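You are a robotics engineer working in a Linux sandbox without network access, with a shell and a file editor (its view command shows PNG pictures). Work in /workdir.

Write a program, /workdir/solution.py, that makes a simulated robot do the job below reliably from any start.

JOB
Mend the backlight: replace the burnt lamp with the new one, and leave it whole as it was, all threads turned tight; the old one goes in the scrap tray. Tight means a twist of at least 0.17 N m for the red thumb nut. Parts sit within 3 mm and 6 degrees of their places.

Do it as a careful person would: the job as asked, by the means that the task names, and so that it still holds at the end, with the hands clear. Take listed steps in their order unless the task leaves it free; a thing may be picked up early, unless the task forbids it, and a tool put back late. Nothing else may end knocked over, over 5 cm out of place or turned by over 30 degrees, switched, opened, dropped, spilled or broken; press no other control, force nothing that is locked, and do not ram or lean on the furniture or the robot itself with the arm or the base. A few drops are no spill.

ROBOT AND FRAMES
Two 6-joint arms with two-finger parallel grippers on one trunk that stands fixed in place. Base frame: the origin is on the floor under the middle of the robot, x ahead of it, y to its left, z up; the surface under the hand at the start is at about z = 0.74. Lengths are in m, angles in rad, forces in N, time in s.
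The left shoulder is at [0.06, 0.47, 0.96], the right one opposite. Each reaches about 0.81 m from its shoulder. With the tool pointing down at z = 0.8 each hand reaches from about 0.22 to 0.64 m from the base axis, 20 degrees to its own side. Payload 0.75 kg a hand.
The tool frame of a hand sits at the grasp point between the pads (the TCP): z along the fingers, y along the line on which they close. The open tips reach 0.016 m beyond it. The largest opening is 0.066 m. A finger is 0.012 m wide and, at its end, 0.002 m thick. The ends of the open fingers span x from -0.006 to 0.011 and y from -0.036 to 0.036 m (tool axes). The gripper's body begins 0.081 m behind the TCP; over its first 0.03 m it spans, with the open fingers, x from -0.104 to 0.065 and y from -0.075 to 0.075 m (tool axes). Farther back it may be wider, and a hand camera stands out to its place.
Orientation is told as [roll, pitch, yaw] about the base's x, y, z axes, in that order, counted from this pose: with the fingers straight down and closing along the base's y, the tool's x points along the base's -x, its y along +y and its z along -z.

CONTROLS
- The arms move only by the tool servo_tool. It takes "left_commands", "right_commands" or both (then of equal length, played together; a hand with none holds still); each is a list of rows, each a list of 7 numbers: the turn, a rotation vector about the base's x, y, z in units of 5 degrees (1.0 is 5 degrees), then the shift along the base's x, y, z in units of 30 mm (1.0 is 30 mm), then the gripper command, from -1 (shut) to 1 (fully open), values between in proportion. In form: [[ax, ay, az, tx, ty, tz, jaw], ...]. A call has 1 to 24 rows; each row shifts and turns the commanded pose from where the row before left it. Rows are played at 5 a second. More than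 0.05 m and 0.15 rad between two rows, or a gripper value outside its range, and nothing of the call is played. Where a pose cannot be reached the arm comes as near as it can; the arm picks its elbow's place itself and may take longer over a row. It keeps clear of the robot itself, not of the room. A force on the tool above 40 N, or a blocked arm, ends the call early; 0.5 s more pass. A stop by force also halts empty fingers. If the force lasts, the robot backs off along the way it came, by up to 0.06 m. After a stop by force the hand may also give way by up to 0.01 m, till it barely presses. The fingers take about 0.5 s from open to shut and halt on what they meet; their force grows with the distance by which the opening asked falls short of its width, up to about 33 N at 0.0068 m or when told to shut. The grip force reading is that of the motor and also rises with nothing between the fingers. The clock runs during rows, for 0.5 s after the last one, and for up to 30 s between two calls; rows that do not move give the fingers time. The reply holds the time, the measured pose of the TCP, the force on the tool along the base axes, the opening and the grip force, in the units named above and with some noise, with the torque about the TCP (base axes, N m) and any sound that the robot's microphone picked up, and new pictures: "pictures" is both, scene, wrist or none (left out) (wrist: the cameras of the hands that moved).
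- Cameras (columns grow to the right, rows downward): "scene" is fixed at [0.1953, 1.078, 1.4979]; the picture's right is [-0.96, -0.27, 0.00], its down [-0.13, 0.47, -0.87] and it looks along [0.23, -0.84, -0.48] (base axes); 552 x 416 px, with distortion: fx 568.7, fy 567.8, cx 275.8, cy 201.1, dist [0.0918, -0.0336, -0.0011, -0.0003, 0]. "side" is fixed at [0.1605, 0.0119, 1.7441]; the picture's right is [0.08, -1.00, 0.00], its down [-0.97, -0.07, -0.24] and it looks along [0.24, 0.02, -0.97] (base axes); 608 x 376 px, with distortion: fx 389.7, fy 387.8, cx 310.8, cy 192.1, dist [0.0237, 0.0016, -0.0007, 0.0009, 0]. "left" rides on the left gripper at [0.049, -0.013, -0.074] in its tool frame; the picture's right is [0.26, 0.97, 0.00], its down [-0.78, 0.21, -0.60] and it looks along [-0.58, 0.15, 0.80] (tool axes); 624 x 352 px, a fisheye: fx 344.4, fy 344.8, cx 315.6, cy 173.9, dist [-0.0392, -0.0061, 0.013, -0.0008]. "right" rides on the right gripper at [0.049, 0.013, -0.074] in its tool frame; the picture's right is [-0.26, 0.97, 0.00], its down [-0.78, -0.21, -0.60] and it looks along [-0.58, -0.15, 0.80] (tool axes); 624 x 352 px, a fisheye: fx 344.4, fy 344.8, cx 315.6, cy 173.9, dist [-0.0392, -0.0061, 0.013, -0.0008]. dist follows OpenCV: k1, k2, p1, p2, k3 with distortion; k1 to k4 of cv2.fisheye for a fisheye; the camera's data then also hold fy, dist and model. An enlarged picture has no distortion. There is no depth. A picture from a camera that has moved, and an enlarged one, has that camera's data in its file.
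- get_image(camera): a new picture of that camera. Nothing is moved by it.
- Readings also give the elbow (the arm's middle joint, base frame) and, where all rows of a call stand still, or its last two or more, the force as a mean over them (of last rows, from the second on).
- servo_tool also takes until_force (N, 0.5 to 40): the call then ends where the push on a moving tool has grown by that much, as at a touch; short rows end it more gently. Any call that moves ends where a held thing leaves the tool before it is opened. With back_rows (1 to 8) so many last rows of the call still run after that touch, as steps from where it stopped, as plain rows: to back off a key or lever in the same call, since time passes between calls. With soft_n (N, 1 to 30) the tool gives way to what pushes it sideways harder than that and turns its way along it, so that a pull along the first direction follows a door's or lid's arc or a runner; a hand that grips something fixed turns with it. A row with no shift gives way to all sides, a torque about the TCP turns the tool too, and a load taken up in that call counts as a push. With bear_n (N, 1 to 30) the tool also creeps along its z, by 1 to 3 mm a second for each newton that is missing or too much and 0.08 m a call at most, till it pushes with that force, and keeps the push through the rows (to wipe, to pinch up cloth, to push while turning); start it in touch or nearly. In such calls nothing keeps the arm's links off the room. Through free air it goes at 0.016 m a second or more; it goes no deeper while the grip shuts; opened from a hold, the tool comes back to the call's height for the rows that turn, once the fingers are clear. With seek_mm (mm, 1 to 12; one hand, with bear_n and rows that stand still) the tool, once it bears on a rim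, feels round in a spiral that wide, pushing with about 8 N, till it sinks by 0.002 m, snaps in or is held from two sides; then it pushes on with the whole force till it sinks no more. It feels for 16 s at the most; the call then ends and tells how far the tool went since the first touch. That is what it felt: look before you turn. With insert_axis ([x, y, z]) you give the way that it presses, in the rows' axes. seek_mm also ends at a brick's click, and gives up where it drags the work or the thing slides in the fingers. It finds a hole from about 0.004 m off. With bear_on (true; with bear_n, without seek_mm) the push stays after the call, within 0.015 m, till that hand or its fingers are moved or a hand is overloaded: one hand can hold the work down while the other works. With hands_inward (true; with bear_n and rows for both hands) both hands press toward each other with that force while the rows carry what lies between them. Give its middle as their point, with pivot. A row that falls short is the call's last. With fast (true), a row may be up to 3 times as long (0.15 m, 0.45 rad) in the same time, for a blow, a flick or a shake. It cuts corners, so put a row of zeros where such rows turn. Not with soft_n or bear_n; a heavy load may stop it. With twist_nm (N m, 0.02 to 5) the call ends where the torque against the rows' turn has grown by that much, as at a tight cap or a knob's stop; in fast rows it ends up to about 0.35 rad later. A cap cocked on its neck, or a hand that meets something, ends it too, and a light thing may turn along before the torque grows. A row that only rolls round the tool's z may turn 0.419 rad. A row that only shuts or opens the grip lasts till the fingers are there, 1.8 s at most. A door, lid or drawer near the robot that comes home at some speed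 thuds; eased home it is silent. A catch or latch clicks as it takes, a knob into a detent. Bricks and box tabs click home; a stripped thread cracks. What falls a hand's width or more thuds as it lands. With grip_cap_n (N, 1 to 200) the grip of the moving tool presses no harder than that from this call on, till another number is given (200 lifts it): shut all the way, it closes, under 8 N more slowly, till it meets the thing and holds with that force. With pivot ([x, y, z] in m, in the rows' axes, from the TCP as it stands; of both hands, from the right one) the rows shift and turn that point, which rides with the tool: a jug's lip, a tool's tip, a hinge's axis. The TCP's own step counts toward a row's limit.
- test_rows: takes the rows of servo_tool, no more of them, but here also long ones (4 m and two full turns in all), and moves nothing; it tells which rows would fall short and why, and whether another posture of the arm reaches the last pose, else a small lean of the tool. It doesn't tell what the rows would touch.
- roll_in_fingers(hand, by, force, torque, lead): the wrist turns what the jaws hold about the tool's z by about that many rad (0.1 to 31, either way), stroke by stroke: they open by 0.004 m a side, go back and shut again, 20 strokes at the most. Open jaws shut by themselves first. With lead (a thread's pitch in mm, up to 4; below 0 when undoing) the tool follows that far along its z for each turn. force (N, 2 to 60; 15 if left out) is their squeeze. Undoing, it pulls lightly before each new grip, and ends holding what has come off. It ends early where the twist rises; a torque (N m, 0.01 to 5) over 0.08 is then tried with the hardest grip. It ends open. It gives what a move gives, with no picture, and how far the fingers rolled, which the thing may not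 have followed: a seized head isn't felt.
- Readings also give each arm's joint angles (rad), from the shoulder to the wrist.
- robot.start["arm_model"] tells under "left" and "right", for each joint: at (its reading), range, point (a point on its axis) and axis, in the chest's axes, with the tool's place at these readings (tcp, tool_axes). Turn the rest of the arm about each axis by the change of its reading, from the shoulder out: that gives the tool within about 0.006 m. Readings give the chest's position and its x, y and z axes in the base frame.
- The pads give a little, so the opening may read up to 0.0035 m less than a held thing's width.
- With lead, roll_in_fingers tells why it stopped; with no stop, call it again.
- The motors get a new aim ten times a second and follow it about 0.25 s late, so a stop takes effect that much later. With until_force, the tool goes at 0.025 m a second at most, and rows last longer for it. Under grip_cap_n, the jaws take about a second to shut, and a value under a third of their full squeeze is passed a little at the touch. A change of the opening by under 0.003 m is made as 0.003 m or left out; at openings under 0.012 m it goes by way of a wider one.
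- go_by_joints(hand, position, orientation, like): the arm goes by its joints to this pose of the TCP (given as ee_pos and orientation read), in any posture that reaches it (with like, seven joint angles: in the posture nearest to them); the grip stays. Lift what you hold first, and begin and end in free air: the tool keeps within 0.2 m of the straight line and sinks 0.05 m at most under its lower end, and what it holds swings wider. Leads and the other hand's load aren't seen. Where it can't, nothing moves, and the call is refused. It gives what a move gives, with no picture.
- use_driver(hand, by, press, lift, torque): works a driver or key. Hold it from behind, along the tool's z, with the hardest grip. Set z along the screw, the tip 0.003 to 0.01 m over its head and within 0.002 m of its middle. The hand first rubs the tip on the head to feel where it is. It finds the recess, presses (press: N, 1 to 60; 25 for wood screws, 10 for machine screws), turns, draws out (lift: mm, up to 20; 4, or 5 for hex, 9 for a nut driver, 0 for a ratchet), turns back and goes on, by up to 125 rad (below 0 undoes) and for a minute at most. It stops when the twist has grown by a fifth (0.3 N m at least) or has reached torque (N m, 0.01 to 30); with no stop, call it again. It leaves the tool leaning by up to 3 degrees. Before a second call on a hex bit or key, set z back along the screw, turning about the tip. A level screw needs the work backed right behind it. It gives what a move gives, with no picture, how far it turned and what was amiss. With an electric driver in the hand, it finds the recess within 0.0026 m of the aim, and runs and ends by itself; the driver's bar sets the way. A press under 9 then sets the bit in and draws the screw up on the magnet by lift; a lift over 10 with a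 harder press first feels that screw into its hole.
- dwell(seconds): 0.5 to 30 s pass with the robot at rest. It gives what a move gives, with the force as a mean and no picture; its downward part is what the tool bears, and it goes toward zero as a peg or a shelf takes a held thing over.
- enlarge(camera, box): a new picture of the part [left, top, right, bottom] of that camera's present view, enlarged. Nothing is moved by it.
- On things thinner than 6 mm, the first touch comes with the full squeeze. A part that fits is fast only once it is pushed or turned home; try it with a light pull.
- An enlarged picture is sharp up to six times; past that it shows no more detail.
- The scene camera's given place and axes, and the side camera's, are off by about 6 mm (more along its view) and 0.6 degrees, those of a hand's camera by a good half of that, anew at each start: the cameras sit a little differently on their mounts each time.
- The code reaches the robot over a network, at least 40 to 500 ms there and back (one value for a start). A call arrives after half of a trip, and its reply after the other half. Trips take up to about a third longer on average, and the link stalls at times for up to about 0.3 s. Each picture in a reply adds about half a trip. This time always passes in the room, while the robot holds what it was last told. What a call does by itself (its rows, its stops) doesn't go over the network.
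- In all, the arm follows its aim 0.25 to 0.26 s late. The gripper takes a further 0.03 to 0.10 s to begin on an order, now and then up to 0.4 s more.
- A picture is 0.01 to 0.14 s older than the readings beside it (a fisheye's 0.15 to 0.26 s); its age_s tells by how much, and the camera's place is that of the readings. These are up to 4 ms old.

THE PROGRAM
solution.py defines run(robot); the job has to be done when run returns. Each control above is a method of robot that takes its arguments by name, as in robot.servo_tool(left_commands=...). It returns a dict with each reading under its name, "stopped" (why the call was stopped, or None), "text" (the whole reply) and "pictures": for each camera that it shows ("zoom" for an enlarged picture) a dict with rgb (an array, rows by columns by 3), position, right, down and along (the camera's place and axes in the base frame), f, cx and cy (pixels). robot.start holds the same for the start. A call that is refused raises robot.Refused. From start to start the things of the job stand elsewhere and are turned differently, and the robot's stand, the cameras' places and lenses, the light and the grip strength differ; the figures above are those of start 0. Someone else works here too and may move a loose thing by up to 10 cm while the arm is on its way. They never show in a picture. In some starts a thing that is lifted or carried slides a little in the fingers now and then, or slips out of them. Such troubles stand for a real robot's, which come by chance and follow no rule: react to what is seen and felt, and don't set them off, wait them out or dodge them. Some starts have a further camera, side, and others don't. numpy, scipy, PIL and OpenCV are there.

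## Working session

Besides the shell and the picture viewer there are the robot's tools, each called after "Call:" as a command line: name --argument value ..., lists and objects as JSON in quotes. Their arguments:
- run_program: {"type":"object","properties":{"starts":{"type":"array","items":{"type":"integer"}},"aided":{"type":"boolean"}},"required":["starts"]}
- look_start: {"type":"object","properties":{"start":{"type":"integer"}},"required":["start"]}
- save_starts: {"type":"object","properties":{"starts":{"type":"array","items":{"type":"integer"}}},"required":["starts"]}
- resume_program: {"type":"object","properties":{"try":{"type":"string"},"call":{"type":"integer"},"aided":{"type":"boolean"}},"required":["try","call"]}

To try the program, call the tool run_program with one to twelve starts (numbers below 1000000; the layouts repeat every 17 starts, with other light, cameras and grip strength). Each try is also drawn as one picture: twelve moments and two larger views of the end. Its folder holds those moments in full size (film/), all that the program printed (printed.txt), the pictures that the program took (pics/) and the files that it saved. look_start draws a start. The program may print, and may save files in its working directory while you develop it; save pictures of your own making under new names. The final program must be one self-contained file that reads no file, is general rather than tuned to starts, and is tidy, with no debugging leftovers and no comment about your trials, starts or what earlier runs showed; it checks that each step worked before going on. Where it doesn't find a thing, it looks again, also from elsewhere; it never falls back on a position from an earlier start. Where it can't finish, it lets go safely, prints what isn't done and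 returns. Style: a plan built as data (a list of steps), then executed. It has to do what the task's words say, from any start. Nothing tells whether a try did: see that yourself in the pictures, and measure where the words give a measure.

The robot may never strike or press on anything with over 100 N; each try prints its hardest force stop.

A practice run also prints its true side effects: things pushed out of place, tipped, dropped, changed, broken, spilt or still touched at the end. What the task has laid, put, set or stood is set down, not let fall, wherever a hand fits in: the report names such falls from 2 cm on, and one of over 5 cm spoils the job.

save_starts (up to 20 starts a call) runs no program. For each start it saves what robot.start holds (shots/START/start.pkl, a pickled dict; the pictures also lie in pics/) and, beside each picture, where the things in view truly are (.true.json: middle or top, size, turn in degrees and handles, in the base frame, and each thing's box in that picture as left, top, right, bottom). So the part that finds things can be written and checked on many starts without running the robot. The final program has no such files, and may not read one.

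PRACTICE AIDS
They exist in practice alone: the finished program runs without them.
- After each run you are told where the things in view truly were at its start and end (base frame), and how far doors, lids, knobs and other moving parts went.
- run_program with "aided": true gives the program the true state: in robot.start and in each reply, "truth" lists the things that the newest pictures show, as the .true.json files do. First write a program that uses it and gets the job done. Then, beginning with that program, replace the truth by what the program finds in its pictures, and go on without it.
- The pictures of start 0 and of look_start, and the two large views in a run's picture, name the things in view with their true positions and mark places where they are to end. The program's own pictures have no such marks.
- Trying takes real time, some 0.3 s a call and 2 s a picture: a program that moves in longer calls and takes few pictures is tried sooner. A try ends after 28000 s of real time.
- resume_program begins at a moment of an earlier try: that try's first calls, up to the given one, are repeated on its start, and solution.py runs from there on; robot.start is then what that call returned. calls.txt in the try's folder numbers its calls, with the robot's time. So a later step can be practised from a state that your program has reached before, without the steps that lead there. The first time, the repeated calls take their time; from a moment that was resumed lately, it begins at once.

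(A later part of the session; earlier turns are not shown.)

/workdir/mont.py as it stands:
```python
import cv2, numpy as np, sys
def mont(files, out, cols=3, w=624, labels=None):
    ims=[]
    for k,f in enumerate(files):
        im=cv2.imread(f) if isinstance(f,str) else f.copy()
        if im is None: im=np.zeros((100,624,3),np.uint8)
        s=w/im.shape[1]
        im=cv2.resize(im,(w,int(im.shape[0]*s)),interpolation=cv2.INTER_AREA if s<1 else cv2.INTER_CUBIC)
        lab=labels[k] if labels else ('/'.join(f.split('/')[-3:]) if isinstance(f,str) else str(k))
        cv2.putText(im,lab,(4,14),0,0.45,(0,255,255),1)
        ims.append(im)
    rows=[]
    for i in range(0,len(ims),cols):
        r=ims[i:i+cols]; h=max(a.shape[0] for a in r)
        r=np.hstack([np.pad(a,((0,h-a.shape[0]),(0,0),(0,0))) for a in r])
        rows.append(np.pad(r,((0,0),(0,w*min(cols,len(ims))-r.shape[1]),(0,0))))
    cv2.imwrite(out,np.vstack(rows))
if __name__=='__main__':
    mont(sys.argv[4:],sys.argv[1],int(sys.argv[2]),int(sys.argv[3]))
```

```bash
cd /workdir && ls && ls dev runs && cat build.sh && cat dev/p1_geom.py dev/p2_vis.py
```

```text
__pycache__
build.sh
dev
mont.py
pics
runs
shots
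solution.py
start0
summ.py
view
dev:
a1.py
a2.py
a3.py
a4.py
a5.py
a6.py
base0.py
dbg.py
e1.py
e2.py
e3.py
e4.py
kin0.py
p1_geom.py
p2_vis.py
p3_arm.py
p4_shapes.py
vis0.py

runs:
002_start2
004_start2
005_start19
005_start2
006_start5
#!/bin/bash
cd /workdir; cat dev/p1_geom.py dev/p2_vis.py dev/p3_arm.py dev/p4_shapes.py dev/dbg.py "$@" > solution.py; python3 -m py_compile solution.py
import cv2
import numpy as np
from scipy.spatial.transform import Rotation


class Failed(Exception):
    """A step could not be done."""


# ---------------------------------------------------------------- poses

def rotmat(v):
    return cv2.Rodrigues(np.asarray(v, float))[0]


def rotvec(R):
    return Rotation.from_matrix(R[:3, :3]).as_rotvec()


def pose(p=(0, 0, 0), R=None):
    T = np.eye(4)
    T[:3, 3] = p
    if R is not None:
        T[:3, :3] = R[:3, :3]
    return T


def shift(x=0.0, y=0.0, z=0.0):
    return pose((x, y, z))


def turn(x=0.0, y=0.0, z=0.0):
    return pose(R=rotmat((x, y, z)))


def level(p, yaw):
    return pose(p, rotmat((0, 0, yaw)))


def twist(x):
    return pose(x[:3], rotmat(x[3:]))


def untwist(T):
    return np.r_[T[:3, 3], rotvec(T)]


def inv(T):
    return pose(-T[:3, :3].T @ T[:3, 3], T[:3, :3].T)


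def apply(T, P):
    return np.asarray(P, float) @ T[:3, :3].T + T[:3, 3]


def adjoint(T):
    """Maps a small motion given in the frame T into the frame that T is given in."""
    R = T[:3, :3]
    return np.block([[R, np.cross(T[:3, 3], R.T).T], [np.zeros((3, 3)), R]])


def gap(T, goal):
    """Shift and turn, in the outer axes, that take T to the goal."""
    return np.r_[goal[:3, 3] - T[:3, 3], rotvec(goal[:3, :3] @ T[:3, :3].T)]


def yaw_of(T):
    return np.arctan2(T[1, 0] - T[0, 1], T[0, 0] + T[1, 1])


def tilt_of(T):
    return np.arccos(np.clip(T[2, 2], -1, 1))


def wrap(angle, period=2 * np.pi):
    return (angle + period / 2) % period - period / 2


def norm(v):
    return float(np.linalg.norm(v))


def spread(xy, z, tilt, yaw):
    """Covariance of a pose in its own frame."""
    return np.diag(np.square([xy, xy, z, tilt, tilt, yaw]))


DOWN = pose(R=np.diag([-1.0, 1.0, -1.0]))


# ---------------------------------------------------------------- pictures

CUES = {  # from the logarithms of red, green and blue: greater on the thing than beside it
    "warm": lambda r, g, b: r - b,
    "red": lambda r, g, b: 1.5 * (r - g),
    "light": lambda r, g, b: 1.5 * g,
    "dark": lambda r, g, b: -g,
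    "slate": lambda r, g, b: 1.5 * (r - b) - g,
}


def sample(image, uv):
    flat = uv.reshape(len(uv), -1, 2).astype(np.float32)
    out = cv2.remap(image, flat[..., 0], flat[..., 1], cv2.INTER_LINEAR, borderMode=cv2.BORDER_REPLICATE)
    return out.reshape(uv.shape[:-1] + image.shape[2:])


class View:
    """An undistorted picture with its camera."""

    def __init__(self, picture):
        self.rgb = picture["rgb"].astype(np.float32)
        self.f = picture["f"]
        self.centre = np.array([picture["cx"], picture["cy"]])
        axes = np.column_stack([picture[k] for k in ("right", "down", "along")])
        self.camera = pose(picture["position"], Rotation.from_matrix(axes).as_matrix())
        self.doubt = spread(0.008, 0.012, 0.012, 0.012)
        self.free = np.ones(self.rgb.shape[:2], np.uint8)
        self.logs = np.log(cv2.GaussianBlur(self.rgb, (0, 0), 0.8) + 12)

    def project(self, P):
        return P[..., :2] / np.maximum(P[..., 2:], 1e-4) * self.f + self.centre

    def cue(self, name):
        return CUES[name](*cv2.split(self.logs))

    def sees(self, uv):
        inside = (uv > 4).all(-1) & (uv < np.array(self.free.shape[::-1]) - 5).all(-1)
        inside[inside] = self.free[uv[inside, 1].astype(int), uv[inside, 0].astype(int)] > 0
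        return inside

    def mask_out(self, P, margin=4):
        """Leaves the outline of these points (camera frame) out of all fits."""
        hull = cv2.convexHull(np.clip(self.project(P), -2e4, 2e4).astype(np.int32))
        cv2.fillConvexPoly(self.free, hull, 0)
        cv2.polylines(self.free, [hull], True, 0, 2 * margin)


# An outline is a list of (cue, points, tangents, outward normals) in the thing's frame.

def line_edge(cue, a, b, outward, step=0.002):
    a, b = np.array(a, float), np.array(b, float)
    n = max(3, int(norm(b - a) / step))
    P = a + ((np.arange(n) + 0.5) / n)[:, None] * (b - a)
    return cue, P, np.tile((b - a) / norm(b - a), (n, 1)), np.tile(np.array(outward, float), (n, 1))


def box_edges(cue, half, low, high, eye, hole=False, walls=True):
    """Outline of an upright block, or of a window: the foot of each wall in sight, else its top."""
    edges = []
    for axis in (0, 1):
        for side in (-1, 1):
            mid, along, outward = np.zeros((3, 3))
            mid[axis], along[1 - axis] = side * half[axis], half[1 - axis] - 0.0015
            outward[axis] = -side if hole else side
            in_sight = (eye - mid) @ outward > 0
            mid[2] = low if in_sight else high
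            if walls or not in_sight:
                edges.append(line_edge(cue, mid - along, mid + along, outward, 0.0025))
    return edges


def round_edge(cue, centre, radius, low, high, eye, hole=False, n=40):
    """Outline of an upright cylinder, or of a bore."""
    a = (np.arange(n) + 0.5) * 2 * np.pi / n
    radial = np.column_stack([np.cos(a), np.sin(a), np.zeros(n)])
    P = np.r_[centre, 0] + radius * radial
    outward = -radial if hole else radial
    P[:, 2] = np.where(((eye - P) * outward).sum(1) > 0, low, high)
    return cue, P, np.cross([0, 0, 1], radial), outward


def unhidden(edges, eye, blocks):
    """Drops the points that blocks, given as (low corner, high corner), hide from the eye."""
    kept = []
    for cue, P, tangent, outward in edges:
        seen = np.ones(len(P), bool)
        for Q in (P, P + 0.001 * outward):
            ray = np.where(np.abs(eye - Q) < 1e-9, 1e-9, eye - Q)
            for low, high in blocks:
                a, b = (np.add(low, 3e-4) - Q) / ray, (np.subtract(high, 3e-4) - Q) / ray
                enter, leave = np.minimum(a, b).max(1), np.maximum(a, b).min(1)
                seen &= ~((enter < leave) & (leave > 0) & (enter < 1))
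        kept.append((cue, P[seen], tangent[seen], outward[seen]))
    return kept


class Fit:
    """Fits an outline to a picture. `seen` is the thing's pose in the camera's frame."""

    def __init__(self, view, outline, guess, doubt):
        self.view, self.outline, self.guess, self.doubt = view, outline, guess, doubt
        self.seen, self.left, self.share, self.count = guess, doubt, 0.0, 0
        self.cues = {}
        if not self._lay_out():
            return
        J = self._slopes()
        reach = 3 * np.sqrt(np.einsum("ij,jk,ik->i", J, doubt, J).mean())
        if reach > 9:
            self._search(min(reach, 90))
        for span in (10, 7, 5, 3, 3):
            if span < reach + 3 and self._lay_out():
                self._solve(*self._find_edges(span), span / 2.5)
        if self._lay_out():
            target, weight = self._find_edges(3)
            miss = ((target - self.uv) * self.normal).sum(1)
            self.hits = (np.abs(miss) < 1.2) & (weight > 0.3)
            self.share, self.count = self.hits.mean(), int(self.hits.sum())

    def good(self, share=0.55, count=25):
        return self.share >= share and self.count >= count

    def _lay_out(self):
        """Projects the outline; keeps the points that the picture shows."""
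        view, T = self.view, self.seen
        edges = self.outline(inv(T)[:3, 3])
        names = np.concatenate([[e[0]] * len(e[1]) for e in edges])
        P, tangent, outward = (np.vstack([e[i] for e in edges]) for i in (1, 2, 3))
        uv = view.project(apply(T, P))
        along = view.project(apply(T, P + 1e-4 * tangent)) - uv
        normal = along[:, ::-1] * [1, -1] / (np.linalg.norm(along, axis=1, keepdims=True) + 1e-12)
        normal *= np.sign(((view.project(apply(T, P + 1e-4 * outward)) - uv) * normal).sum(1, keepdims=True))
        keep = view.sees(uv) & (apply(T, P)[:, 2] > 0.015)
        self.names, self.P, self.uv, self.normal = names[keep], P[keep], uv[keep], normal[keep]
        for name in set(self.names) - set(self.cues):
            self.cues[name] = view.cue(name)
        return keep.sum() >= 8

    def _slopes(self):
        """How far each edge point moves along its normal per small motion of the thing."""
        Q = apply(self.seen, self.P)
        g = self.view.f / Q[:, 2:] * np.column_stack([self.normal, -(self.normal * Q[:, :2]).sum(1) / Q[:, 2]])
        return np.hstack([g, np.cross(Q, g)])

    def _search(self, reach):
        """Slides, turns and scales the outline over the blurred picture."""
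        steps = np.arange(-reach, reach + 1, 3.0)
        slides = np.stack(np.meshgrid(steps, steps), -1).reshape(-1, 2)
        free = cv2.erode(self.view.free, np.ones((7, 7), np.uint8))[..., None]
        slopes = {name: np.dstack(np.gradient(cv2.GaussianBlur(image, (0, 0), 3))[::-1]) * free
                  for name, image in self.cues.items()}
        pick = np.arange(len(self.P)) % (1 + len(self.P) // 160) == 0
        middle, best = self.uv.mean(0), (-np.inf,)
        turns = np.linspace(-1, 1, 7) * min(0.14, 3 * np.sqrt(np.trace(self.doubt[3:, 3:]) / 2))
        for angle in turns:
            for scale in (0.94, 1.0, 1.06) if reach > 25 else (1.0,):
                moved = scale * (self.uv - middle) @ rotmat((0, 0, angle))[:2, :2].T + middle
                score = -0.02 * np.square(slides / reach).sum(1) * pick.sum() / 10
                for name, slope in slopes.items():
                    k = pick & (self.names == name)
                    if k.any():
                        fall = -(sample(slope, moved[k] + slides[:, None]) * self.normal[k]).sum(2)
                        score = score + np.clip(fall, -0.03, 0.07).sum(1)
                if score.max() > best[0]:
                    best = score.max(), moved + slides[score.argmax()]
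        self._solve(best[1], np.ones(len(self.P)), 30, noise=1.0)

    def _find_edges(self, span):
        steps = np.arange(-span - 1, span + 1.01, 0.5)
        sideways = np.arange(-2, 3)[:, None] * (self.normal[:, ::-1] * [1, -1])[:, None, None]
        grid = self.uv[:, None, None] + steps[:, None, None] * self.normal[:, None, None] + sideways
        profile = np.zeros(grid.shape[:2])
        for name, image in self.cues.items():
            if (self.names == name).any():
                profile[self.names == name] = sample(image, grid[self.names == name]).mean(2)
        fall, at = profile[:, :-4] - profile[:, 4:], steps[2:-2]
        best = (np.minimum(fall, 0.5) + 0.1 * fall - 0.1 * (at / span) ** 2).argmax(1)
        offset, strength = at[best], fall[np.arange(len(best)), best]
        if span <= 3:
            colour = sample(self.view.rgb, grid).mean(2)
            change = np.square(colour[:, 2:] - colour[:, :-2]).sum(2) * (np.abs(steps[1:-1] - offset[:, None]) < 1.6)
            offset = (change * steps[1:-1]).sum(1) / (change.sum(1) + 1e-9)
        return self.uv + offset[:, None] * self.normal, np.clip(strength / 0.2 - 0.25, 0, 1)

    def _solve(self, target, weight, scale, noise=None):
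        prior = np.linalg.inv(self.doubt)
        noise = noise or 1.0 + scale / 2  # px; neighbours share their errors
        for _ in range(5):
            miss = ((target - self.view.project(apply(self.seen, self.P))) * self.normal).sum(1)
            w = weight / (1 + (miss / scale) ** 2) ** 2 / noise ** 2
            J = self._slopes()
            self.left = np.linalg.inv(J.T @ (J * w[:, None]) + prior)
            step = self.left @ (J.T @ (w * miss) + prior @ untwist(self.guess @ inv(self.seen)))
            self.seen = twist(step) @ self.seen
```

```bash
cd /workdir && cat dev/p3_arm.py dev/p4_shapes.py dev/dbg.py dev/e4.py
```

```text
# ---------------------------------------------------------------- arms

JOINTS = [0, 1, 3, 4, 5, 6]
MOUNT = {"left": twist([0.04858, -0.01287, -0.07398, -0.5438, -0.4185, 1.2640]),
         "right": twist([0.04858, 0.01287, -0.07398, -0.4482, -0.5824, 1.7590])}
PLAY = np.array([0.003, 0.013, 0.006, 0.0035, 0.006, 0.003])  # rad that a command runs ahead of its joint
SAG = np.array([0.0, -0.016, -0.008, 0.0, 0.0, 0.0])  # rad between command and joint under the arm's weight
TIP = 0.016  # fingertips beyond the TCP
PAD = 0.003  # middle of the fingertips along the tool's x
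OPEN = 0.066
FINGER_LINES = 1e-3 * np.array([[[0.0, -0.2, 15.8], [6.5, -0.1, 16.0], [0, -1, 1]],
                                [[-2.9, 0.3, 10.8], [-13.3, 3.2, -17.8], [-1, -1, 0]],
                                [[9.4, 3.4, 12.2], [13.0, 11.2, -5.6], [1, 1, 1]]])
FINGER_HULL = 1e-3 * np.array([[-1.5, -0.3, 16], [9, -0.3, 16], [9, 2, 16], [-1.5, 2, 16], [-22, 5, -42],
                               [24, 5, -42], [20, 27, -40], [-20, 27, -40], [14, 30, -18], [14, 42, -30]])
BOX_WIDE, BOX_NEAR, BOX_TIPS = [70, 0, 554, 352], [130, 20, 490, 230], [205, 30, 425, 200]


class Arm:
    """One arm: its kinematics, what its camera has taught about their errors, and its moves."""

    def __init__(self, robot, side):
        self.robot, self.side = robot, side
        model, chest = robot.start["arm_model"][side], np.array(robot.start["chest position"])
        self.home = np.array(model["at"])[JOINTS]
        self.limits = np.array(model["range"])[JOINTS]
        self.points = np.array(model["point"])[JOINTS] + chest
        self.axes = np.array(model["axis"])[JOINTS]
        self.axes /= np.linalg.norm(self.axes, axis=1, keepdims=True)
        axes = Rotation.from_matrix(np.array(model["tool_axes"]).T).as_matrix()
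        self.home_tool = pose(np.array(model["tcp"]) + chest, axes)
        # errors: six joint offsets, the shoulder's place, the camera's seat, two wrist joints' give
        self.errors = np.zeros(17)
        self.doubt = np.diag(np.square([0.04] + [0.025] * 5 + [0.012] * 3 + [0.0035] * 3 + [0.006] * 3 + [0.05] * 2))
        self.lead = np.zeros(6)  # where each joint's command stands within its play
        self.q = self.home
        self._read(robot.start)
        self.opening = self.width

    # -- kinematics

    def _chain(self, q):
        T, points, axes = np.eye(4), [], []
        for point, axis, angle in zip(self.points, self.axes, q - self.home):
            points.append(apply(T, point))
            axes.append(T[:3, :3] @ axis)
            R = rotmat(axis * angle)
            T = T @ pose(point - R @ point, R)
        T = T @ self.home_tool
        return T, np.vstack([np.cross(axes, T[:3, 3] - points).T, np.transpose(axes)])

    def _true(self, q, errors):
        J = self._chain(q)[1]
        q = q + errors[:6] + np.r_[0, 0, 0, errors[15:] * J[2, 3:5], 0]
        T, J = self._chain(q)
        return pose(errors[6:9]) @ T, J

    def _seat(self, errors):
        return MOUNT[self.side] @ twist(errors[9:15])

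    def solve(self, goal, q=None, true=True):
        """Joint readings that put the tool at the goal, or None."""
        q = np.array(self.q if q is None else q)
        for _ in range(40):
            T, J = self._true(q, self.errors) if true else self._chain(q)
            miss = gap(T, goal)
            if np.abs(miss).max() < 2e-6:
                return q
            step = np.linalg.solve(J.T @ J + 1e-6 * np.eye(6), J.T @ miss)
            q += step * min(1.0, 0.4 / np.abs(step).max())
            q[2] = max(q[2], 0.22)
        return None

    @property
    def tool(self):
        return self._true(self.q, self.errors)[0]

    @property
    def seat(self):
        return self._seat(self.errors)

    # -- readings and pictures

    def _read(self, reply):
        side = self.side
        self.reply = reply
        self.width = reply[side + "_gripper_width"]
        self.force = np.array(reply[side + "_ft_force"])
        q = np.array(reply[side + "_joint angles"])[JOINTS]
        R = Rotation.from_euler("xyz", reply[side + "_orientation"]).as_matrix() @ DOWN[:3, :3]
        self._refine(q, pose(reply[side + "_ee_pos"], R), 6e-4)

    def _refine(self, q, tool, turn_noise):
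        """Blends the coarse joint readings with the finer reading of the tool's pose."""
        T, J = self._chain(q)
        w = 1 / np.square([1e-4] * 3 + [turn_noise] * 3)
        self.q = q + np.linalg.solve(J.T @ (J * w[:, None]) + np.eye(6) / 1e-3 ** 2, J.T @ (w * gap(T, tool)))

    def look(self, box=BOX_NEAR):
        view = View(self.robot.enlarge(camera=self.side, box=box)["pictures"]["zoom"])
        before = self.q
        self._refine(self.q, view.camera @ inv(MOUNT[self.side]), 1e-4)
        self.lead = np.clip(self.lead - (self.q - before), -PLAY, PLAY)
        view.camera = self.tool @ self.seat
        view.slopes = self._slopes(lambda errors: self._true(self.q, errors)[0] @ self._seat(errors))
        J = adjoint(inv(view.camera) @ pose(self.tool[:3, 3])) @ self._chain(self.q)[1]
        view.doubt = view.slopes @ self.doubt @ view.slopes.T + J @ J.T * 8e-4 ** 2 + spread(2e-4, 2e-4, 1e-3, 1e-3)
        view.bare = view.free.copy()
        for side in (-1, 1):
            view.mask_out(apply(inv(self.seat), (FINGER_HULL + [0, self.width / 2, 0]) * [1, side, 1]))
        return view

    def _slopes(self, camera):
        back = inv(camera(self.errors))
        return np.transpose([untwist(back @ camera(self.errors + step)) / 1e-5 for step in 1e-5 * np.eye(17)])

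    def _learn(self, slopes, fit):
        gain = self.doubt @ slopes.T @ np.linalg.inv(fit.doubt)
        self.errors = self.errors + gain @ untwist(fit.guess @ inv(fit.seen))
        self.doubt = self.doubt - gain @ (fit.doubt - fit.left) @ gain.T

    def learn_from(self, view, outline, place, share=0.55):
        """Fits a thing of known place, and learns the arm's errors from it."""
        fit = Fit(view, outline, inv(view.camera) @ place, view.doubt)
        if fit.good(share, 40):
            self._learn(view.slopes, fit)
        return fit

    def learn_seat(self):
        """Finds how the camera sits on its mount from the outline of the open fingers."""
        def fingers(eye):
            return [line_edge("dark", *((line + [[0, self.width / 2, 0]] * 2 + [[0, 0, 0]]) if False else
                                        (line + np.outer([1, 1, 0], [0, self.width / 2, 0]))) * [1, side, 1], 0.001)
                    for side in (-1, 1) for line in FINGER_LINES]
        view = self.look()
        view.free = view.bare
        slopes = self._slopes(self._seat)
        fit = Fit(view, fingers, inv(self.seat), slopes @ self.doubt @ slopes.T + spread(1e-4, 1e-4, 2e-4, 2e-4))
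        if fit.good(0.75):
            self._learn(slopes, fit)
        return fit

    # -- moves

    def call(self, name, **arguments):
        self._read(getattr(self.robot, name)(**arguments))
        return self.reply

    def play(self, rows, **options):
        rows = [[float(v) for v in row] + [self.opening / OPEN * 2 - 1] for row in rows]
        for first in range(0, len(rows), 24):
            self.call("servo_tool", **{self.side + "_commands": rows[first:first + 24]}, **options)
            if self.reply["stopped"]:
                break
        return self.reply["stopped"]

    def rest(self, rows=1, **options):
        return self.play(np.zeros((rows, 6)), **options)

    def jaws(self, opening, **options):
        self.opening = min(opening, OPEN)
        self.rest(3, **options)

    def follow(self, path, **options):
        """Drives through joint readings, one a row, taking up each joint's play as it sets off."""
        start, lead, last = self.q, self.lead, self.q
        command = self._chain(start + SAG + lead)[0]
        rows = []
        for q in path:
            way = np.sign(q - last) * (np.abs(q - last) > 2e-4)
            lead = np.where(way * lead < 0.85 * PLAY * np.abs(way), 0.85 * PLAY * way, lead)
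            aim = self._chain(q + SAG + lead)[0]
            step = gap(command, aim)
            parts = int(max(norm(step[:3]) / 0.048, norm(step[3:]) / 0.145)) + 1
            rows += [np.r_[step[3:] / np.radians(5), step[:3] / 0.03] / parts] * parts
            command, last = aim, q
        stopped = self.play(rows, **options)
        self.lead = np.zeros(6) if stopped else np.clip(last + lead - self.q, -PLAY, PLAY)
        return stopped

    def glide(self, goal, speed=0.15, **options):
        """Takes the TCP to the goal in a straight line, easing in and out."""
        start, end = self.tool, self.posture(goal)
        if end is None:
            raise Failed("the %s hand cannot reach %s" % (self.side, goal[:3, 3].round(3)))
        length = norm(goal[:3, 3] - start[:3, 3])
        n = int(max(length / (0.2 * speed), np.abs(end - self.q).max() / min(0.13, speed)) * 1.2) + 1
        path = []
        for t in np.arange(1, n + 1) / n:
            t -= np.sin(2 * np.pi * t) / (8 * np.pi)
            q = self.q + t * (end - self.q)
            straight = self.solve(pose(start[:3, 3] + t * (goal - start)[:3, 3], self._true(q, self.errors)[0]), q)
            path.append(q if straight is None else straight)
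        return self.follow(path, **options)

    def posture(self, goal):
        """Joint readings for the goal with the elbow up and bent, or None."""
        towards = goal[:3, 3] - self.points[1]
        heading = np.arctan2(towards[1], towards[0])
        roll = wrap(yaw_of(goal @ DOWN) - heading)
        q = self.solve(goal, [heading * self.axes[0, 2], 0.6, 1.1, 0.0, 1.45, roll])
        if q is None or q[2] < 0.42 or (q < self.limits[:, 0] + 0.04).any() or (q > self.limits[:, 1] - 0.04).any():
            return None
        return q

    def settle(self, goal, within=0.0007, tries=8):
        """Creeps up to the goal until the readings put the tool there."""
        for _ in range(tries):
            miss = gap(self.tool, goal)
            if norm(miss[:3]) < within and norm(miss[3:]) < 12 * within:
                return True
            q = self.solve(goal)
            if q is None:
                break
            self.follow([np.where(np.abs(q - self.q) > 6e-4, q, self.q)])
        return False

    def go(self, goal, within=0.003, speed=0.15):
        if self.glide(goal, speed):
            raise Failed("the %s hand was stopped on its way" % self.side)
        self.settle(goal, within, 4 if within > 0.001 else 8)


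# ---------------------------------------------------------------- the parts (x along a part, z up from its foot)

PLATE = (0.080, 0.028)
WINDOW = (0.050, 0.022)
BASE, BASE_TOP = (0.095, 0.045), 0.016
STUD, STUD_TOP = 0.068, 0.075
PILE = 0.048
NUT_RADIUS, NUT_HEIGHT = 0.012, 0.014


def block(half, low, high, x=0.0):
    return (x - half[0], -half[1], low), (x + half[0], half[1], high)


def frame_edges(top, eye, others=()):
    """Outline of the wooden frame whose top face lies at that height."""
    (a, b), (c, d), low = PLATE, WINDOW, top - 0.012
    bars = [((-a, -b, low), (a, -d, top)), ((-a, d, low), (a, b, top)),
            ((-a, -b, low), (-c, b, top)), ((c, -b, low), (a, b, top))]
    edges = box_edges("warm", PLATE, low, top, eye) + box_edges("warm", WINDOW, low, top, eye, hole=True)
    return unhidden(edges, eye, bars + list(others))


def base_edges(eye, others=()):
    return unhidden(box_edges("slate", BASE, 0, BASE_TOP - 0.001, eye, walls=False), eye, others)


def whole_outline(eye):
    top = BASE_TOP + PILE
    nuts = [block((0.013, 0.013), top, top + 0.015, x) for x in (-STUD, STUD)]
    return frame_edges(top, eye, nuts) + base_edges(eye, nuts + [block(PLATE, BASE_TOP, top)])


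def nut_outline(eye):
    return [round_edge("red", (0, 0), NUT_RADIUS - 0.0003, 0.002, NUT_HEIGHT - 0.0005, eye, n=60)]

import pickle
np.set_printoptions(precision=4, suppress=True, linewidth=200)
LOG=[]
def mm(v): return (np.asarray(v)*1000).round(1).tolist()
def dg(v): return np.degrees(v).round(2).tolist()
def draw(fit,name):
    im=fit.view.rgb[...,::-1].astype(np.uint8).copy(); im[fit.view.free==0,0]=90
    if hasattr(fit,'hits') and len(fit.hits)==len(fit.uv):
        for u,g in zip(fit.uv,fit.hits): cv2.circle(im,tuple(int(round(x)) for x in u),1,(0,255,0) if g else (0,0,255),-1)
    cv2.imwrite(name+'.png',im)
def keep(view,name,**k):
    cv2.imwrite(name+'.png',view.rgb[...,::-1].astype(np.uint8)); LOG.append(dict(name=name,f=view.f,c=view.centre,camera=view.camera,doubt=view.doubt,**k))
def dump(): pickle.dump(LOG,open('log.pkl','wb'))
def brief(r):
    return ' | '.join(l for l in r['text'].split('\n') if not any(l.startswith(k) for k in ('chest','left_elbow','right_elbow')) and 'joints allow' not in l and 'joint angles' not in l and not l.startswith(OTHER[0]))
OTHER=['right_']
def state(arms): return repr({a.side:(a.errors.tolist(),a.doubt.tolist(),a.opening) for a in arms})
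def run(robot):
    L=Arm(robot,'left'); R=Arm(robot,'right')
    B=level([0.475,0.14,0.748],-np.pi/2)
    def at(p,yaw=0,roll=0,pitch=0): return pose(p)@turn(z=np.radians(yaw))@turn(y=np.radians(pitch))@turn(x=np.radians(roll))@DOWN
    R.go(at([0.30,-0.3,0.98]),0.02)
    c=B[:3,3]
    k=0
    for p,o in (([-0.04,0,0.2],(0,0,0)),([0,0.04,0.15],(-90,0,0)),([-0.08,0,0.14],(0,0,-15)),([0,0.0,0.15],(60,10,0)),([-0.02,0.04,0.15],(-45,0,10))):
        G=at(c+p,*o); L.glide(G); print('glide miss',mm(gap(L.tool,G)[:3]),dg(gap(L.tool,G)[3:])); L.rest()
        if k<2:
            f=L.learn_seat(); print('seat',f.share,f.count,mm(L.errors[9:12]),dg(L.errors[12:15])); draw(f,'seat%d'%k)
        v=L.look(); f=L.learn_from(v,whole_outline,B); d=untwist(f.guess@inv(f.seen)); print('cal',f.share,f.count,mm(d[:3]),dg(d[3:]),'err',dg(L.errors[:6]),mm(L.errors[6:12]),dg(L.errors[12:15]),L.errors[15:]); draw(f,'cal%d'%k); k+=1
    N=B@shift(-STUD,0,0.064); n=N[:3,3]
    L.jaws(0.036)
    G=at(n+[0,0,0.05],-30); L.go(G,0.001)
    for z in (0.05,0.035,0.019):
        G=at(n+[0,0,z],-30); L.glide(G,0.03); print('glide miss',mm(gap(L.tool,G)[:3]),dg(gap(L.tool,G)[3:]))
        for i in range(6):
            if L.settle(G,0.0004,1): break
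            print('  settle miss',mm(gap(L.tool,G)[:3]),dg(gap(L.tool,G)[3:]),mm(L.lead))
        v=L.look(); f=L.learn_from(v,whole_outline,B); d=untwist(f.guess@inv(f.seen)); print('cal',f.share,f.count,mm(d[:3]),dg(d[3:])); draw(f,'cal%d'%k); k+=1
    def nut(tag):
        v=L.look(BOX_TIPS); g=inv(v.camera)@N; f=Fit(v,nut_outline,g,adjoint(g)@spread(0.002,0.006,0.003,0.001)@adjoint(g).T); draw(f,tag)
        print(tag,round(f.share,2),f.count,'world',mm((v.camera@f.seen)[:3,3]-n),'in tool',mm((L.seat@f.seen)[:3,3]),'tool',mm(L.tool[:3,3]-n),'q6',L.q[5].round(2))
    nut('nut0')
    for i in range(4):
        r=L.call('roll_in_fingers',hand='left',by=-6.28,force=15,lead=-1.0); print(brief(r)); nut('nut%d'%(i+1))
    print(state([L]))
```

Call:
run_program --starts '[2]' --aided true

```text
start 2: the program ran to its end; ended at 161 s after 54 calls; force stops 0; side effects: lb field is still touched; lb nut0 is still touched; picture: runs/007_start2/film.png
truly, at the start (base frame, m): new lamp middle [0.342, -0.13, 0.753], turned -7.0 degrees; white reflector middle [0.475, 0.14, 0.774], turned -90.0 degrees; blue diffuser frame middle [0.475, 0.14, 0.788], turned -90.0 degrees; opal pane middle [0.475, 0.14, 0.796], turned -90.0 degrees; wooden field frame middle [0.475, 0.14, 0.806], turned -90.0 degrees; red thumb nut middle [0.475, 0.208, 0.819], turned -90.0 degrees; red thumb nut middle [0.475, 0.072, 0.819], turned -90.0 degrees; scrap tray top [0.52, -0.095, 0.752], turned 90.0 degrees; backlight base middle [0.475, 0.14, 0.786], turned -90.0 degrees; repair kit board middle [0.45, 0.14, 0.748], turned -90.0 degrees; scrap tray middle [0.52, -0.095, 0.76], turned -90.0 degrees; backlight leaflet middle [0.748, 0.089, 0.873], turned -81.0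 degrees
truly, at the end (base frame, m): new lamp middle [0.342, -0.13, 0.753], turned -7.0 degrees; white reflector middle [0.475, 0.141, 0.774], turned -90.0 degrees; blue diffuser frame middle [0.474, 0.14, 0.788], turned -90.0 degrees; opal pane middle [0.474, 0.14, 0.796], turned -90.0 degrees; wooden field frame middle [0.474, 0.14, 0.806], turned -90.0 degrees; red thumb nut middle [0.475, 0.208, 0.819], turned 61.0 degrees; red thumb nut middle [0.475, 0.072, 0.819], turned -90.0 degrees; scrap tray top [0.52, -0.095, 0.752], turned 90.0 degrees; backlight base middle [0.475, 0.14, 0.786], turned -90.0 degrees; repair kit board middle [0.45, 0.14, 0.748], turned -90.0 degrees; backlight leaflet middle [0.748, 0.089, 0.873], turned -81.0 degrees; scrap tray middle [0.52, -0.095, 0.76], turned -90.0 degrees; checkered cloth middle [0.779, 0.527, 0.762], its own corners [[0.739, 0.54, 0.741], [0.687, 0.487, 0.772], [0.774, 0.432, 0.741], [0.828, 0.593, 0.746]], 22% lying open
e-08, 5.060412423030181e-07, 4.416514063159461e-07], [7.882567610080039e-09, -6.2388150469503235e-09, 6.087174742090303e-08, 1.2541218068819061e-08, -6.217989653761811e-08, -1.9650710220512804e-08, 3.913727916463512e-09, 3.3542865425658443e-09, 3.098737455929555e-08, -3.3445230368694256e-09, -5.323077532172342e-09, 1.6870549135801548e-08, 5.373918391112571e-10, 2.8692265752399665e-08, -8.154560632486842e-09, -1.2082976062931973e-07, -9.301715175412129e-08], [2.41183226633663e-07, -1.422532396791255e-06, 9.283035139354938e-07, -1.0948614741194452e-07, -3.65337861540552e-07, 3.993329262098993e-07, 1.5245696343068634e-07, 5.6395274952272726e-08, -4.3260420238620863e-07, 2.506400949256402e-08, 1.7097392851419615e-07, 5.373918391106684e-10, 1.7651337392265465e-06, -2.0343676270914753e-07, 1.908955904054796e-07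, 4.645400702576445e-06, 3.211710259519476e-06], [-3.0812217029995906e-07, 1.4461575480754744e-06, -1.7699451564233544e-06, 8.139280580239174e-07, -9.283142617145085e-08, -1.9356899748846935e-06, -3.3265857275979324e-07, 2.558110216634151e-07, 2.6785877398461006e-07, -2.2756449143788932e-07, -3.891312499034327e-08, 2.8692265752399788e-08, -2.034367627091862e-07, 2.0803287191807915e-06, -2.9149797431214487e-07, -2.1476534912171663e-06, -5.5702083912967725e-06], [-2.656649662886604e-07, -9.004735146849216e-08, -1.1509095745581856e-07, 1.0133120722113925e-07, 1.6624473015485254e-08, 4.913948375356595e-07, -9.7238398623637e-08, -8.112356916930777e-08, -8.60413260810078e-08, 4.128162365605728e-08, 2.71376273047504e-08, -8.154560632486792e-09, 1.9089559040547087e-07, -2.914979743121336e-07, 7.720757339619557e-07, -1.5534565273882039e-09, -4.767813836354574e-07], [4.058291345060888e-05, 4.480870449951763e-06, 2.5720843257819205e-05, 1.5030953141836021e-05, -3.624071979195894e-05, 4.150785642229134e-05, 1.2369921704404914e-05, 1.6756498102022976e-05, 9.109201463300795e-06, 1.6363440530284264e-07, 5.060412423030044e-07, -1.2082976062930576e-07, 4.645400702576305e-06, -2.147653491216923e-06, -1.5534565273678221e-09, 0.001367122810335761, 0.0001438232920087334], [3.566492515922443e-05, -3.952792916884061e-05, 0.0001057519433144557, -1.315909619636106e-06, -7.336467233687206e-05, 3.9159853077431716e-05, 2.1397670550533656e-05, 6.433216613525947e-06, 9.544345346429426e-06, 5.749509377854869e-07, 4.4165140631595055e-07, -9.301715175410532e-08, 3.211710259519383e-06, -5.570208391296503e-06, -4.767813836354251e-07, 0.00014382329200872821, 0.0009310746583412051]], 0.036)}
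```

```bash
cd /workdir && cut -c1-700 runs/007_start2/printed.txt | head -60; ls runs/007_start2; python3 mont.py view/m.png 4 400 runs/007_start2/seat*.png runs/007_start2/cal*.png runs/007_start2/nut0.png runs/007_start2/nut4.png
```

```text
glide miss [1.5, 0.0, 3.2] [-0.5, -0.59, 0.23]
seat 1.0 110 [0.3, 0.4, -2.1] [-0.1, 0.12, -0.03]
cal 1.0 257 [0.4, 7.3, 0.4] [3.08, 0.73, -2.2] err [-1.39, 0.21, 0.25, 2.89, 0.61, 0.46] [2.6, -1.8, 4.4, 0.3, 0.6, -2.1] [-0.02, 0.1, -0.03] [0.     0.0001]
glide miss [-0.7, -0.5, 1.8] [-0.11, 0.33, -0.33]
seat 1.0 110 [0.3, 0.5, -2.1] [-0.07, 0.14, -0.03]
cal 0.9629629629629629 416 [-3.0, 0.2, 0.4] [-0.06, 0.54, 0.47] err [-1.41, -0.31, 0.79, 2.51, 0.15, 0.46] [0.5, -4.1, 2.3, 0.0, 0.5, -2.1] [-0.03, 0.25, -0.01] [-0.0049  0.0014]
glide miss [0.4, 0.9, 3.2] [-0.38, -0.14, 0.39]
cal 0.6740088105726872 153 [-0.4, 0.1, -0.1] [0.03, -0.09, -0.19] err [-1.35, -0.21, 0.45, 2.5, 0.31, 0.54] [0.0, -3.0, 1.4, 0.1, 0.6, -2.1] [0.02, 0.21, -0.01] [-0.029   0.0181]
glide miss [1.8, -1.2, 0.3] [-0.34, -0.4, 0.31]
cal 0.9536231884057971 329 [0.7, -0.2, 0.7] [-0.16, -0.18, -0.18] err [-1.17, 0.08, -0.04, 2.39, 0.48, 0.79] [-0.6, -1.0, 1.3, 0.3, 0.6, -2.1] [-0.01, 0.09, -0.03] [-0.03   -0.0038]
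glide miss [0.0, -0.4, 2.7] [-0.35, -0.22, -0.27]
cal 0.94 235 [0.3, 0.2, 0.1] [-0.0, 0.02, -0.03] err [-1.12, 0.12, -0.08, 2.39, 0.48, 0.85] [-0.3, -0.5, 1.5, 0.3, 0.6, -2.1] [0.0, 0.09, -0.03] [-0.0294 -0.0065]
glide miss [2.0, 0.2, -1.5] [0.07, -0.28, -0.25]
  settle miss [-0.4, -0.1, -1.8] [0.27, 0.03, 0.26] [-0.9, 13.0, -5.8, -3.5, -6.0, 3.0]
  settle miss [-1.6, 1.3, -1.6] [0.21, 0.7, 0.17] [0.7, 13.0, -6.0, 0.2, 3.3, 2.6]
  settle miss [0.7, 0.7, 1.7] [-0.23, -0.17, -0.05] [-3.0, 8.2, -3.5, 3.5, 3.0, -1.5]
  settle miss [0.1, -0.8, 3.4] [0.14, -0.16, -0.16] [-0.4, -13.0, -0.3, -0.3, 3.2, -1.2]
  settle miss [1.4, -1.9, 3.4] [-0.13, -0.59, -0.16] [3.0, -13.0, -6.0, -3.5, 4.4, 3.0]
  settle miss [-0.8, -0.5, -0.1] [-0.03, 0.3, -0.04] [3.0, -11.4, -6.0, 0.1, -0.2, 1.3]
cal 0.9602649006622517 145 [-0.0, -0.4, 0.0] [0.13, 0.02, -0.01]
glide miss [-2.0, 1.5, -3.1] [0.43, 0.96, 0.23]
  settle miss [1.0, 0.0, 1.3] [-0.21, -0.32, -0.02] [-3.0, 9.5, -3.8, 3.5, 1.4, 1.0]
  settle miss [-0.8, 0.7, 1.8] [0.23, 0.11, -0.15] [-2.4, -13.0, 5.1, 0.7, 2.3, -3.0]
  settle miss [0.4, -0.9, 2.0] [-0.02, -0.32, 0.06] [-0.8, -13.0, 3.8, -3.5, 4.7, 1.5]
  settle miss [-0.7, -0.7, 0.5] [-0.19, -0.07, 0.21] [3.0, -13.0, -1.1, -1.1, 1.4, 3.0]
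  settle miss [-0.7, 1.1, 0.1] [0.03, 0.14, -0.2] [1.4, -13.0, 6.0, 3.5, -4.3, -2.5]
  settle miss [2.2, -0.5, -0.9] [-0.2, -0.17, -0.18] [-3.0, -7.7, -0.4, 3.5, 1.9, -3.0]
cal 0.9473684210526315 126 [-0.6, 1.0, 0.3] [-0.14, -0.08, -0.06]
glide miss [-1.0, 1.6, -5.3] [0.51, 0.55, 0.3]
  settle miss [0.3, -0.7, 0.0] [-0.15, -0.13, 0.01] [-2.6, 12.7, 5.4, -1.9, 1.8, 2.9]
  settle miss [0.1, -1.1, 1.7] [-0.08, -0.2, -0.12] [-0.9, 10.0, 4.0, 2.1, -4.8, 3.0]
  settle miss [-1.2, -0.4, 1.0] [0.0, 0.13, -0.11] [3.0, -13.0, -3.2, -1.7, -2.1, 1.5]
  settle miss [0.3, -0.3, 1.4] [-0.18, -0.09, 0.11] [2.5, -13.0, 5.0, 3.5, 4.9, -2.1]
  settle miss [2.3, 0.2, 1.6] [-0.29, -0.36, 0.19] [-0.1, -13.0, 2.5, 3.5, 1.4, -2.8]
  settle miss [-0.3, 1.6, -0.1] [0.16, 0.04, 0.1] [-3.0, -13.0, -1.1, 1.3, -5.2, -1.5]
cal 0.8771929824561403 100 [-0.0, -1.0, -0.7] [0.18, 0.04, 0.1]
nut0 0.33 20 world [1.9, -0.4, -0.9] in tool [0.5, 1.9, 20.9] tool [1.2, -2.3, 20.0] q6 0.02
t: 118.6 | left_ee_pos: [0.4792, 0.2058, 0.8117] | left_orientation: [0.016, 0.044, 2.541] | left_ft_force: [1.9, -1.2, 0.1] | left_mean force: [1.66, -1.07, 0.09] | left_ft_torque: [0.04, 0.16, 0.03] | left_gripper_width: 0.066 | left_gripper_force: 0.0 | fingers rolled: -2.653 | strokes: 4
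nut1 0.3 13 world [-0.8, 0.3, 0.9] in tool [-4.6, 2.5, -0.1] tool [4.4, 0.1, 0.9] q6 3.08
t: 149.0 | left_ee_pos: [0.4789, 0.2064, 0.8257] | left_orientation: [0.013, 0.033, 2.203] | left_ft_force: [-4.2, 2.1, -0.7] | left_ft_torque: [-0.13, -0.14, 0.01] | left_gripper_width: 0.0653 | left_gripper_force: 0.0 | stopped: the force on the tool changed by as much as was asked; the commanded pose is now the measured one | fingers rolled: 0.0 | strokes: 0
nut2 0.4 24 world [-1.6, 1.3, -0.2] in tool [-4.8, 3.0, 15.1] tool [4.0, 0.3, 14.9] q6 2.74
t: 158.7 | left_ee_pos: [0.4825, 0.2103, 0.8265] | left_orientation: [0.005, 0.038, 2.225] | left_ft_force: [3.6, -1.0, 1.3] | left_mean force: [4.15, -0.84, 1.72] | left_ft_torque: [0.04, 0.14, 0.13] | left_gripper_width: 0.0401 | left_gripper_force: 14.7 | fingers rolled: 0.0 | strokes: 0 | stopped: the jaws are shut, and hold nothing
nut3 0.37 19 world [-1.9, 1.3, -0.9] in tool [-4.4, 8.5, 16.8] tool [7.5, 4.5, 15.7] q6 2.76
t: 161.1 | left_ee_pos: [0.4826, 0.2102, 0.8265] | left_orientation: [0.005, 0.04, 2.232] | left_ft_force: [7.1, -2.8, 2.1] | left_mean force: [5.36, -2.02, 1.9] | left_ft_torque: [0.18, 0.13, 0.11] | left_gripper_width: 0.0398 | left_gripper_force: 17.5 | fingers rolled: 0.0 | strokes: 0 | stopped: the jaws are shut, and hold nothing
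nut4 0.38 20 world [-2.0, 1.3, -1.1] in tool [-4.7, 8.4, 17.0] tool [7.5, 4.3, 15.7] q6 2.76
{'left': ([-0.01953477144848492, 0.0027017886429068078, -0.00038144794667477593, 0.041708316988963934, 0.007623147981579163, 0.015043814631253217, -0.00022586375752920015, -0.0007134925031782386, 0.0020950756922859604, 0.0003546852786326126, 0.0006382953895199754, -0.0021177934460383757, 0.0003143718813692354, 0.001344484357473195, -0.0005920402369656438, -0.02672992692635949, -0.009151186063173255], [[2.258613730124349e-05, 1.6330742399778713e-06, 1.006365291207539e-05, 7.173609820977669e-07, -1.1569299438752414e-05, 2.2088840691524614e-05, 7.274675608545962e-06, 8.753959838870795e-06, 3.658716815776896e-06, -1.676509914072555e-08, 8.237176261196932e-09, 7.882567610083748e-09, 2.41183226633
cal0.png
cal1.png
cal2.png
cal3.png
cal4.png
cal5.png
cal6.png
cal7.png
calls.txt
film
film.png
nut0.png
nut1.png
nut2.png
nut3.png
nut4.png
pics
printed.txt
seat0.png
seat1.png
solution.py
```

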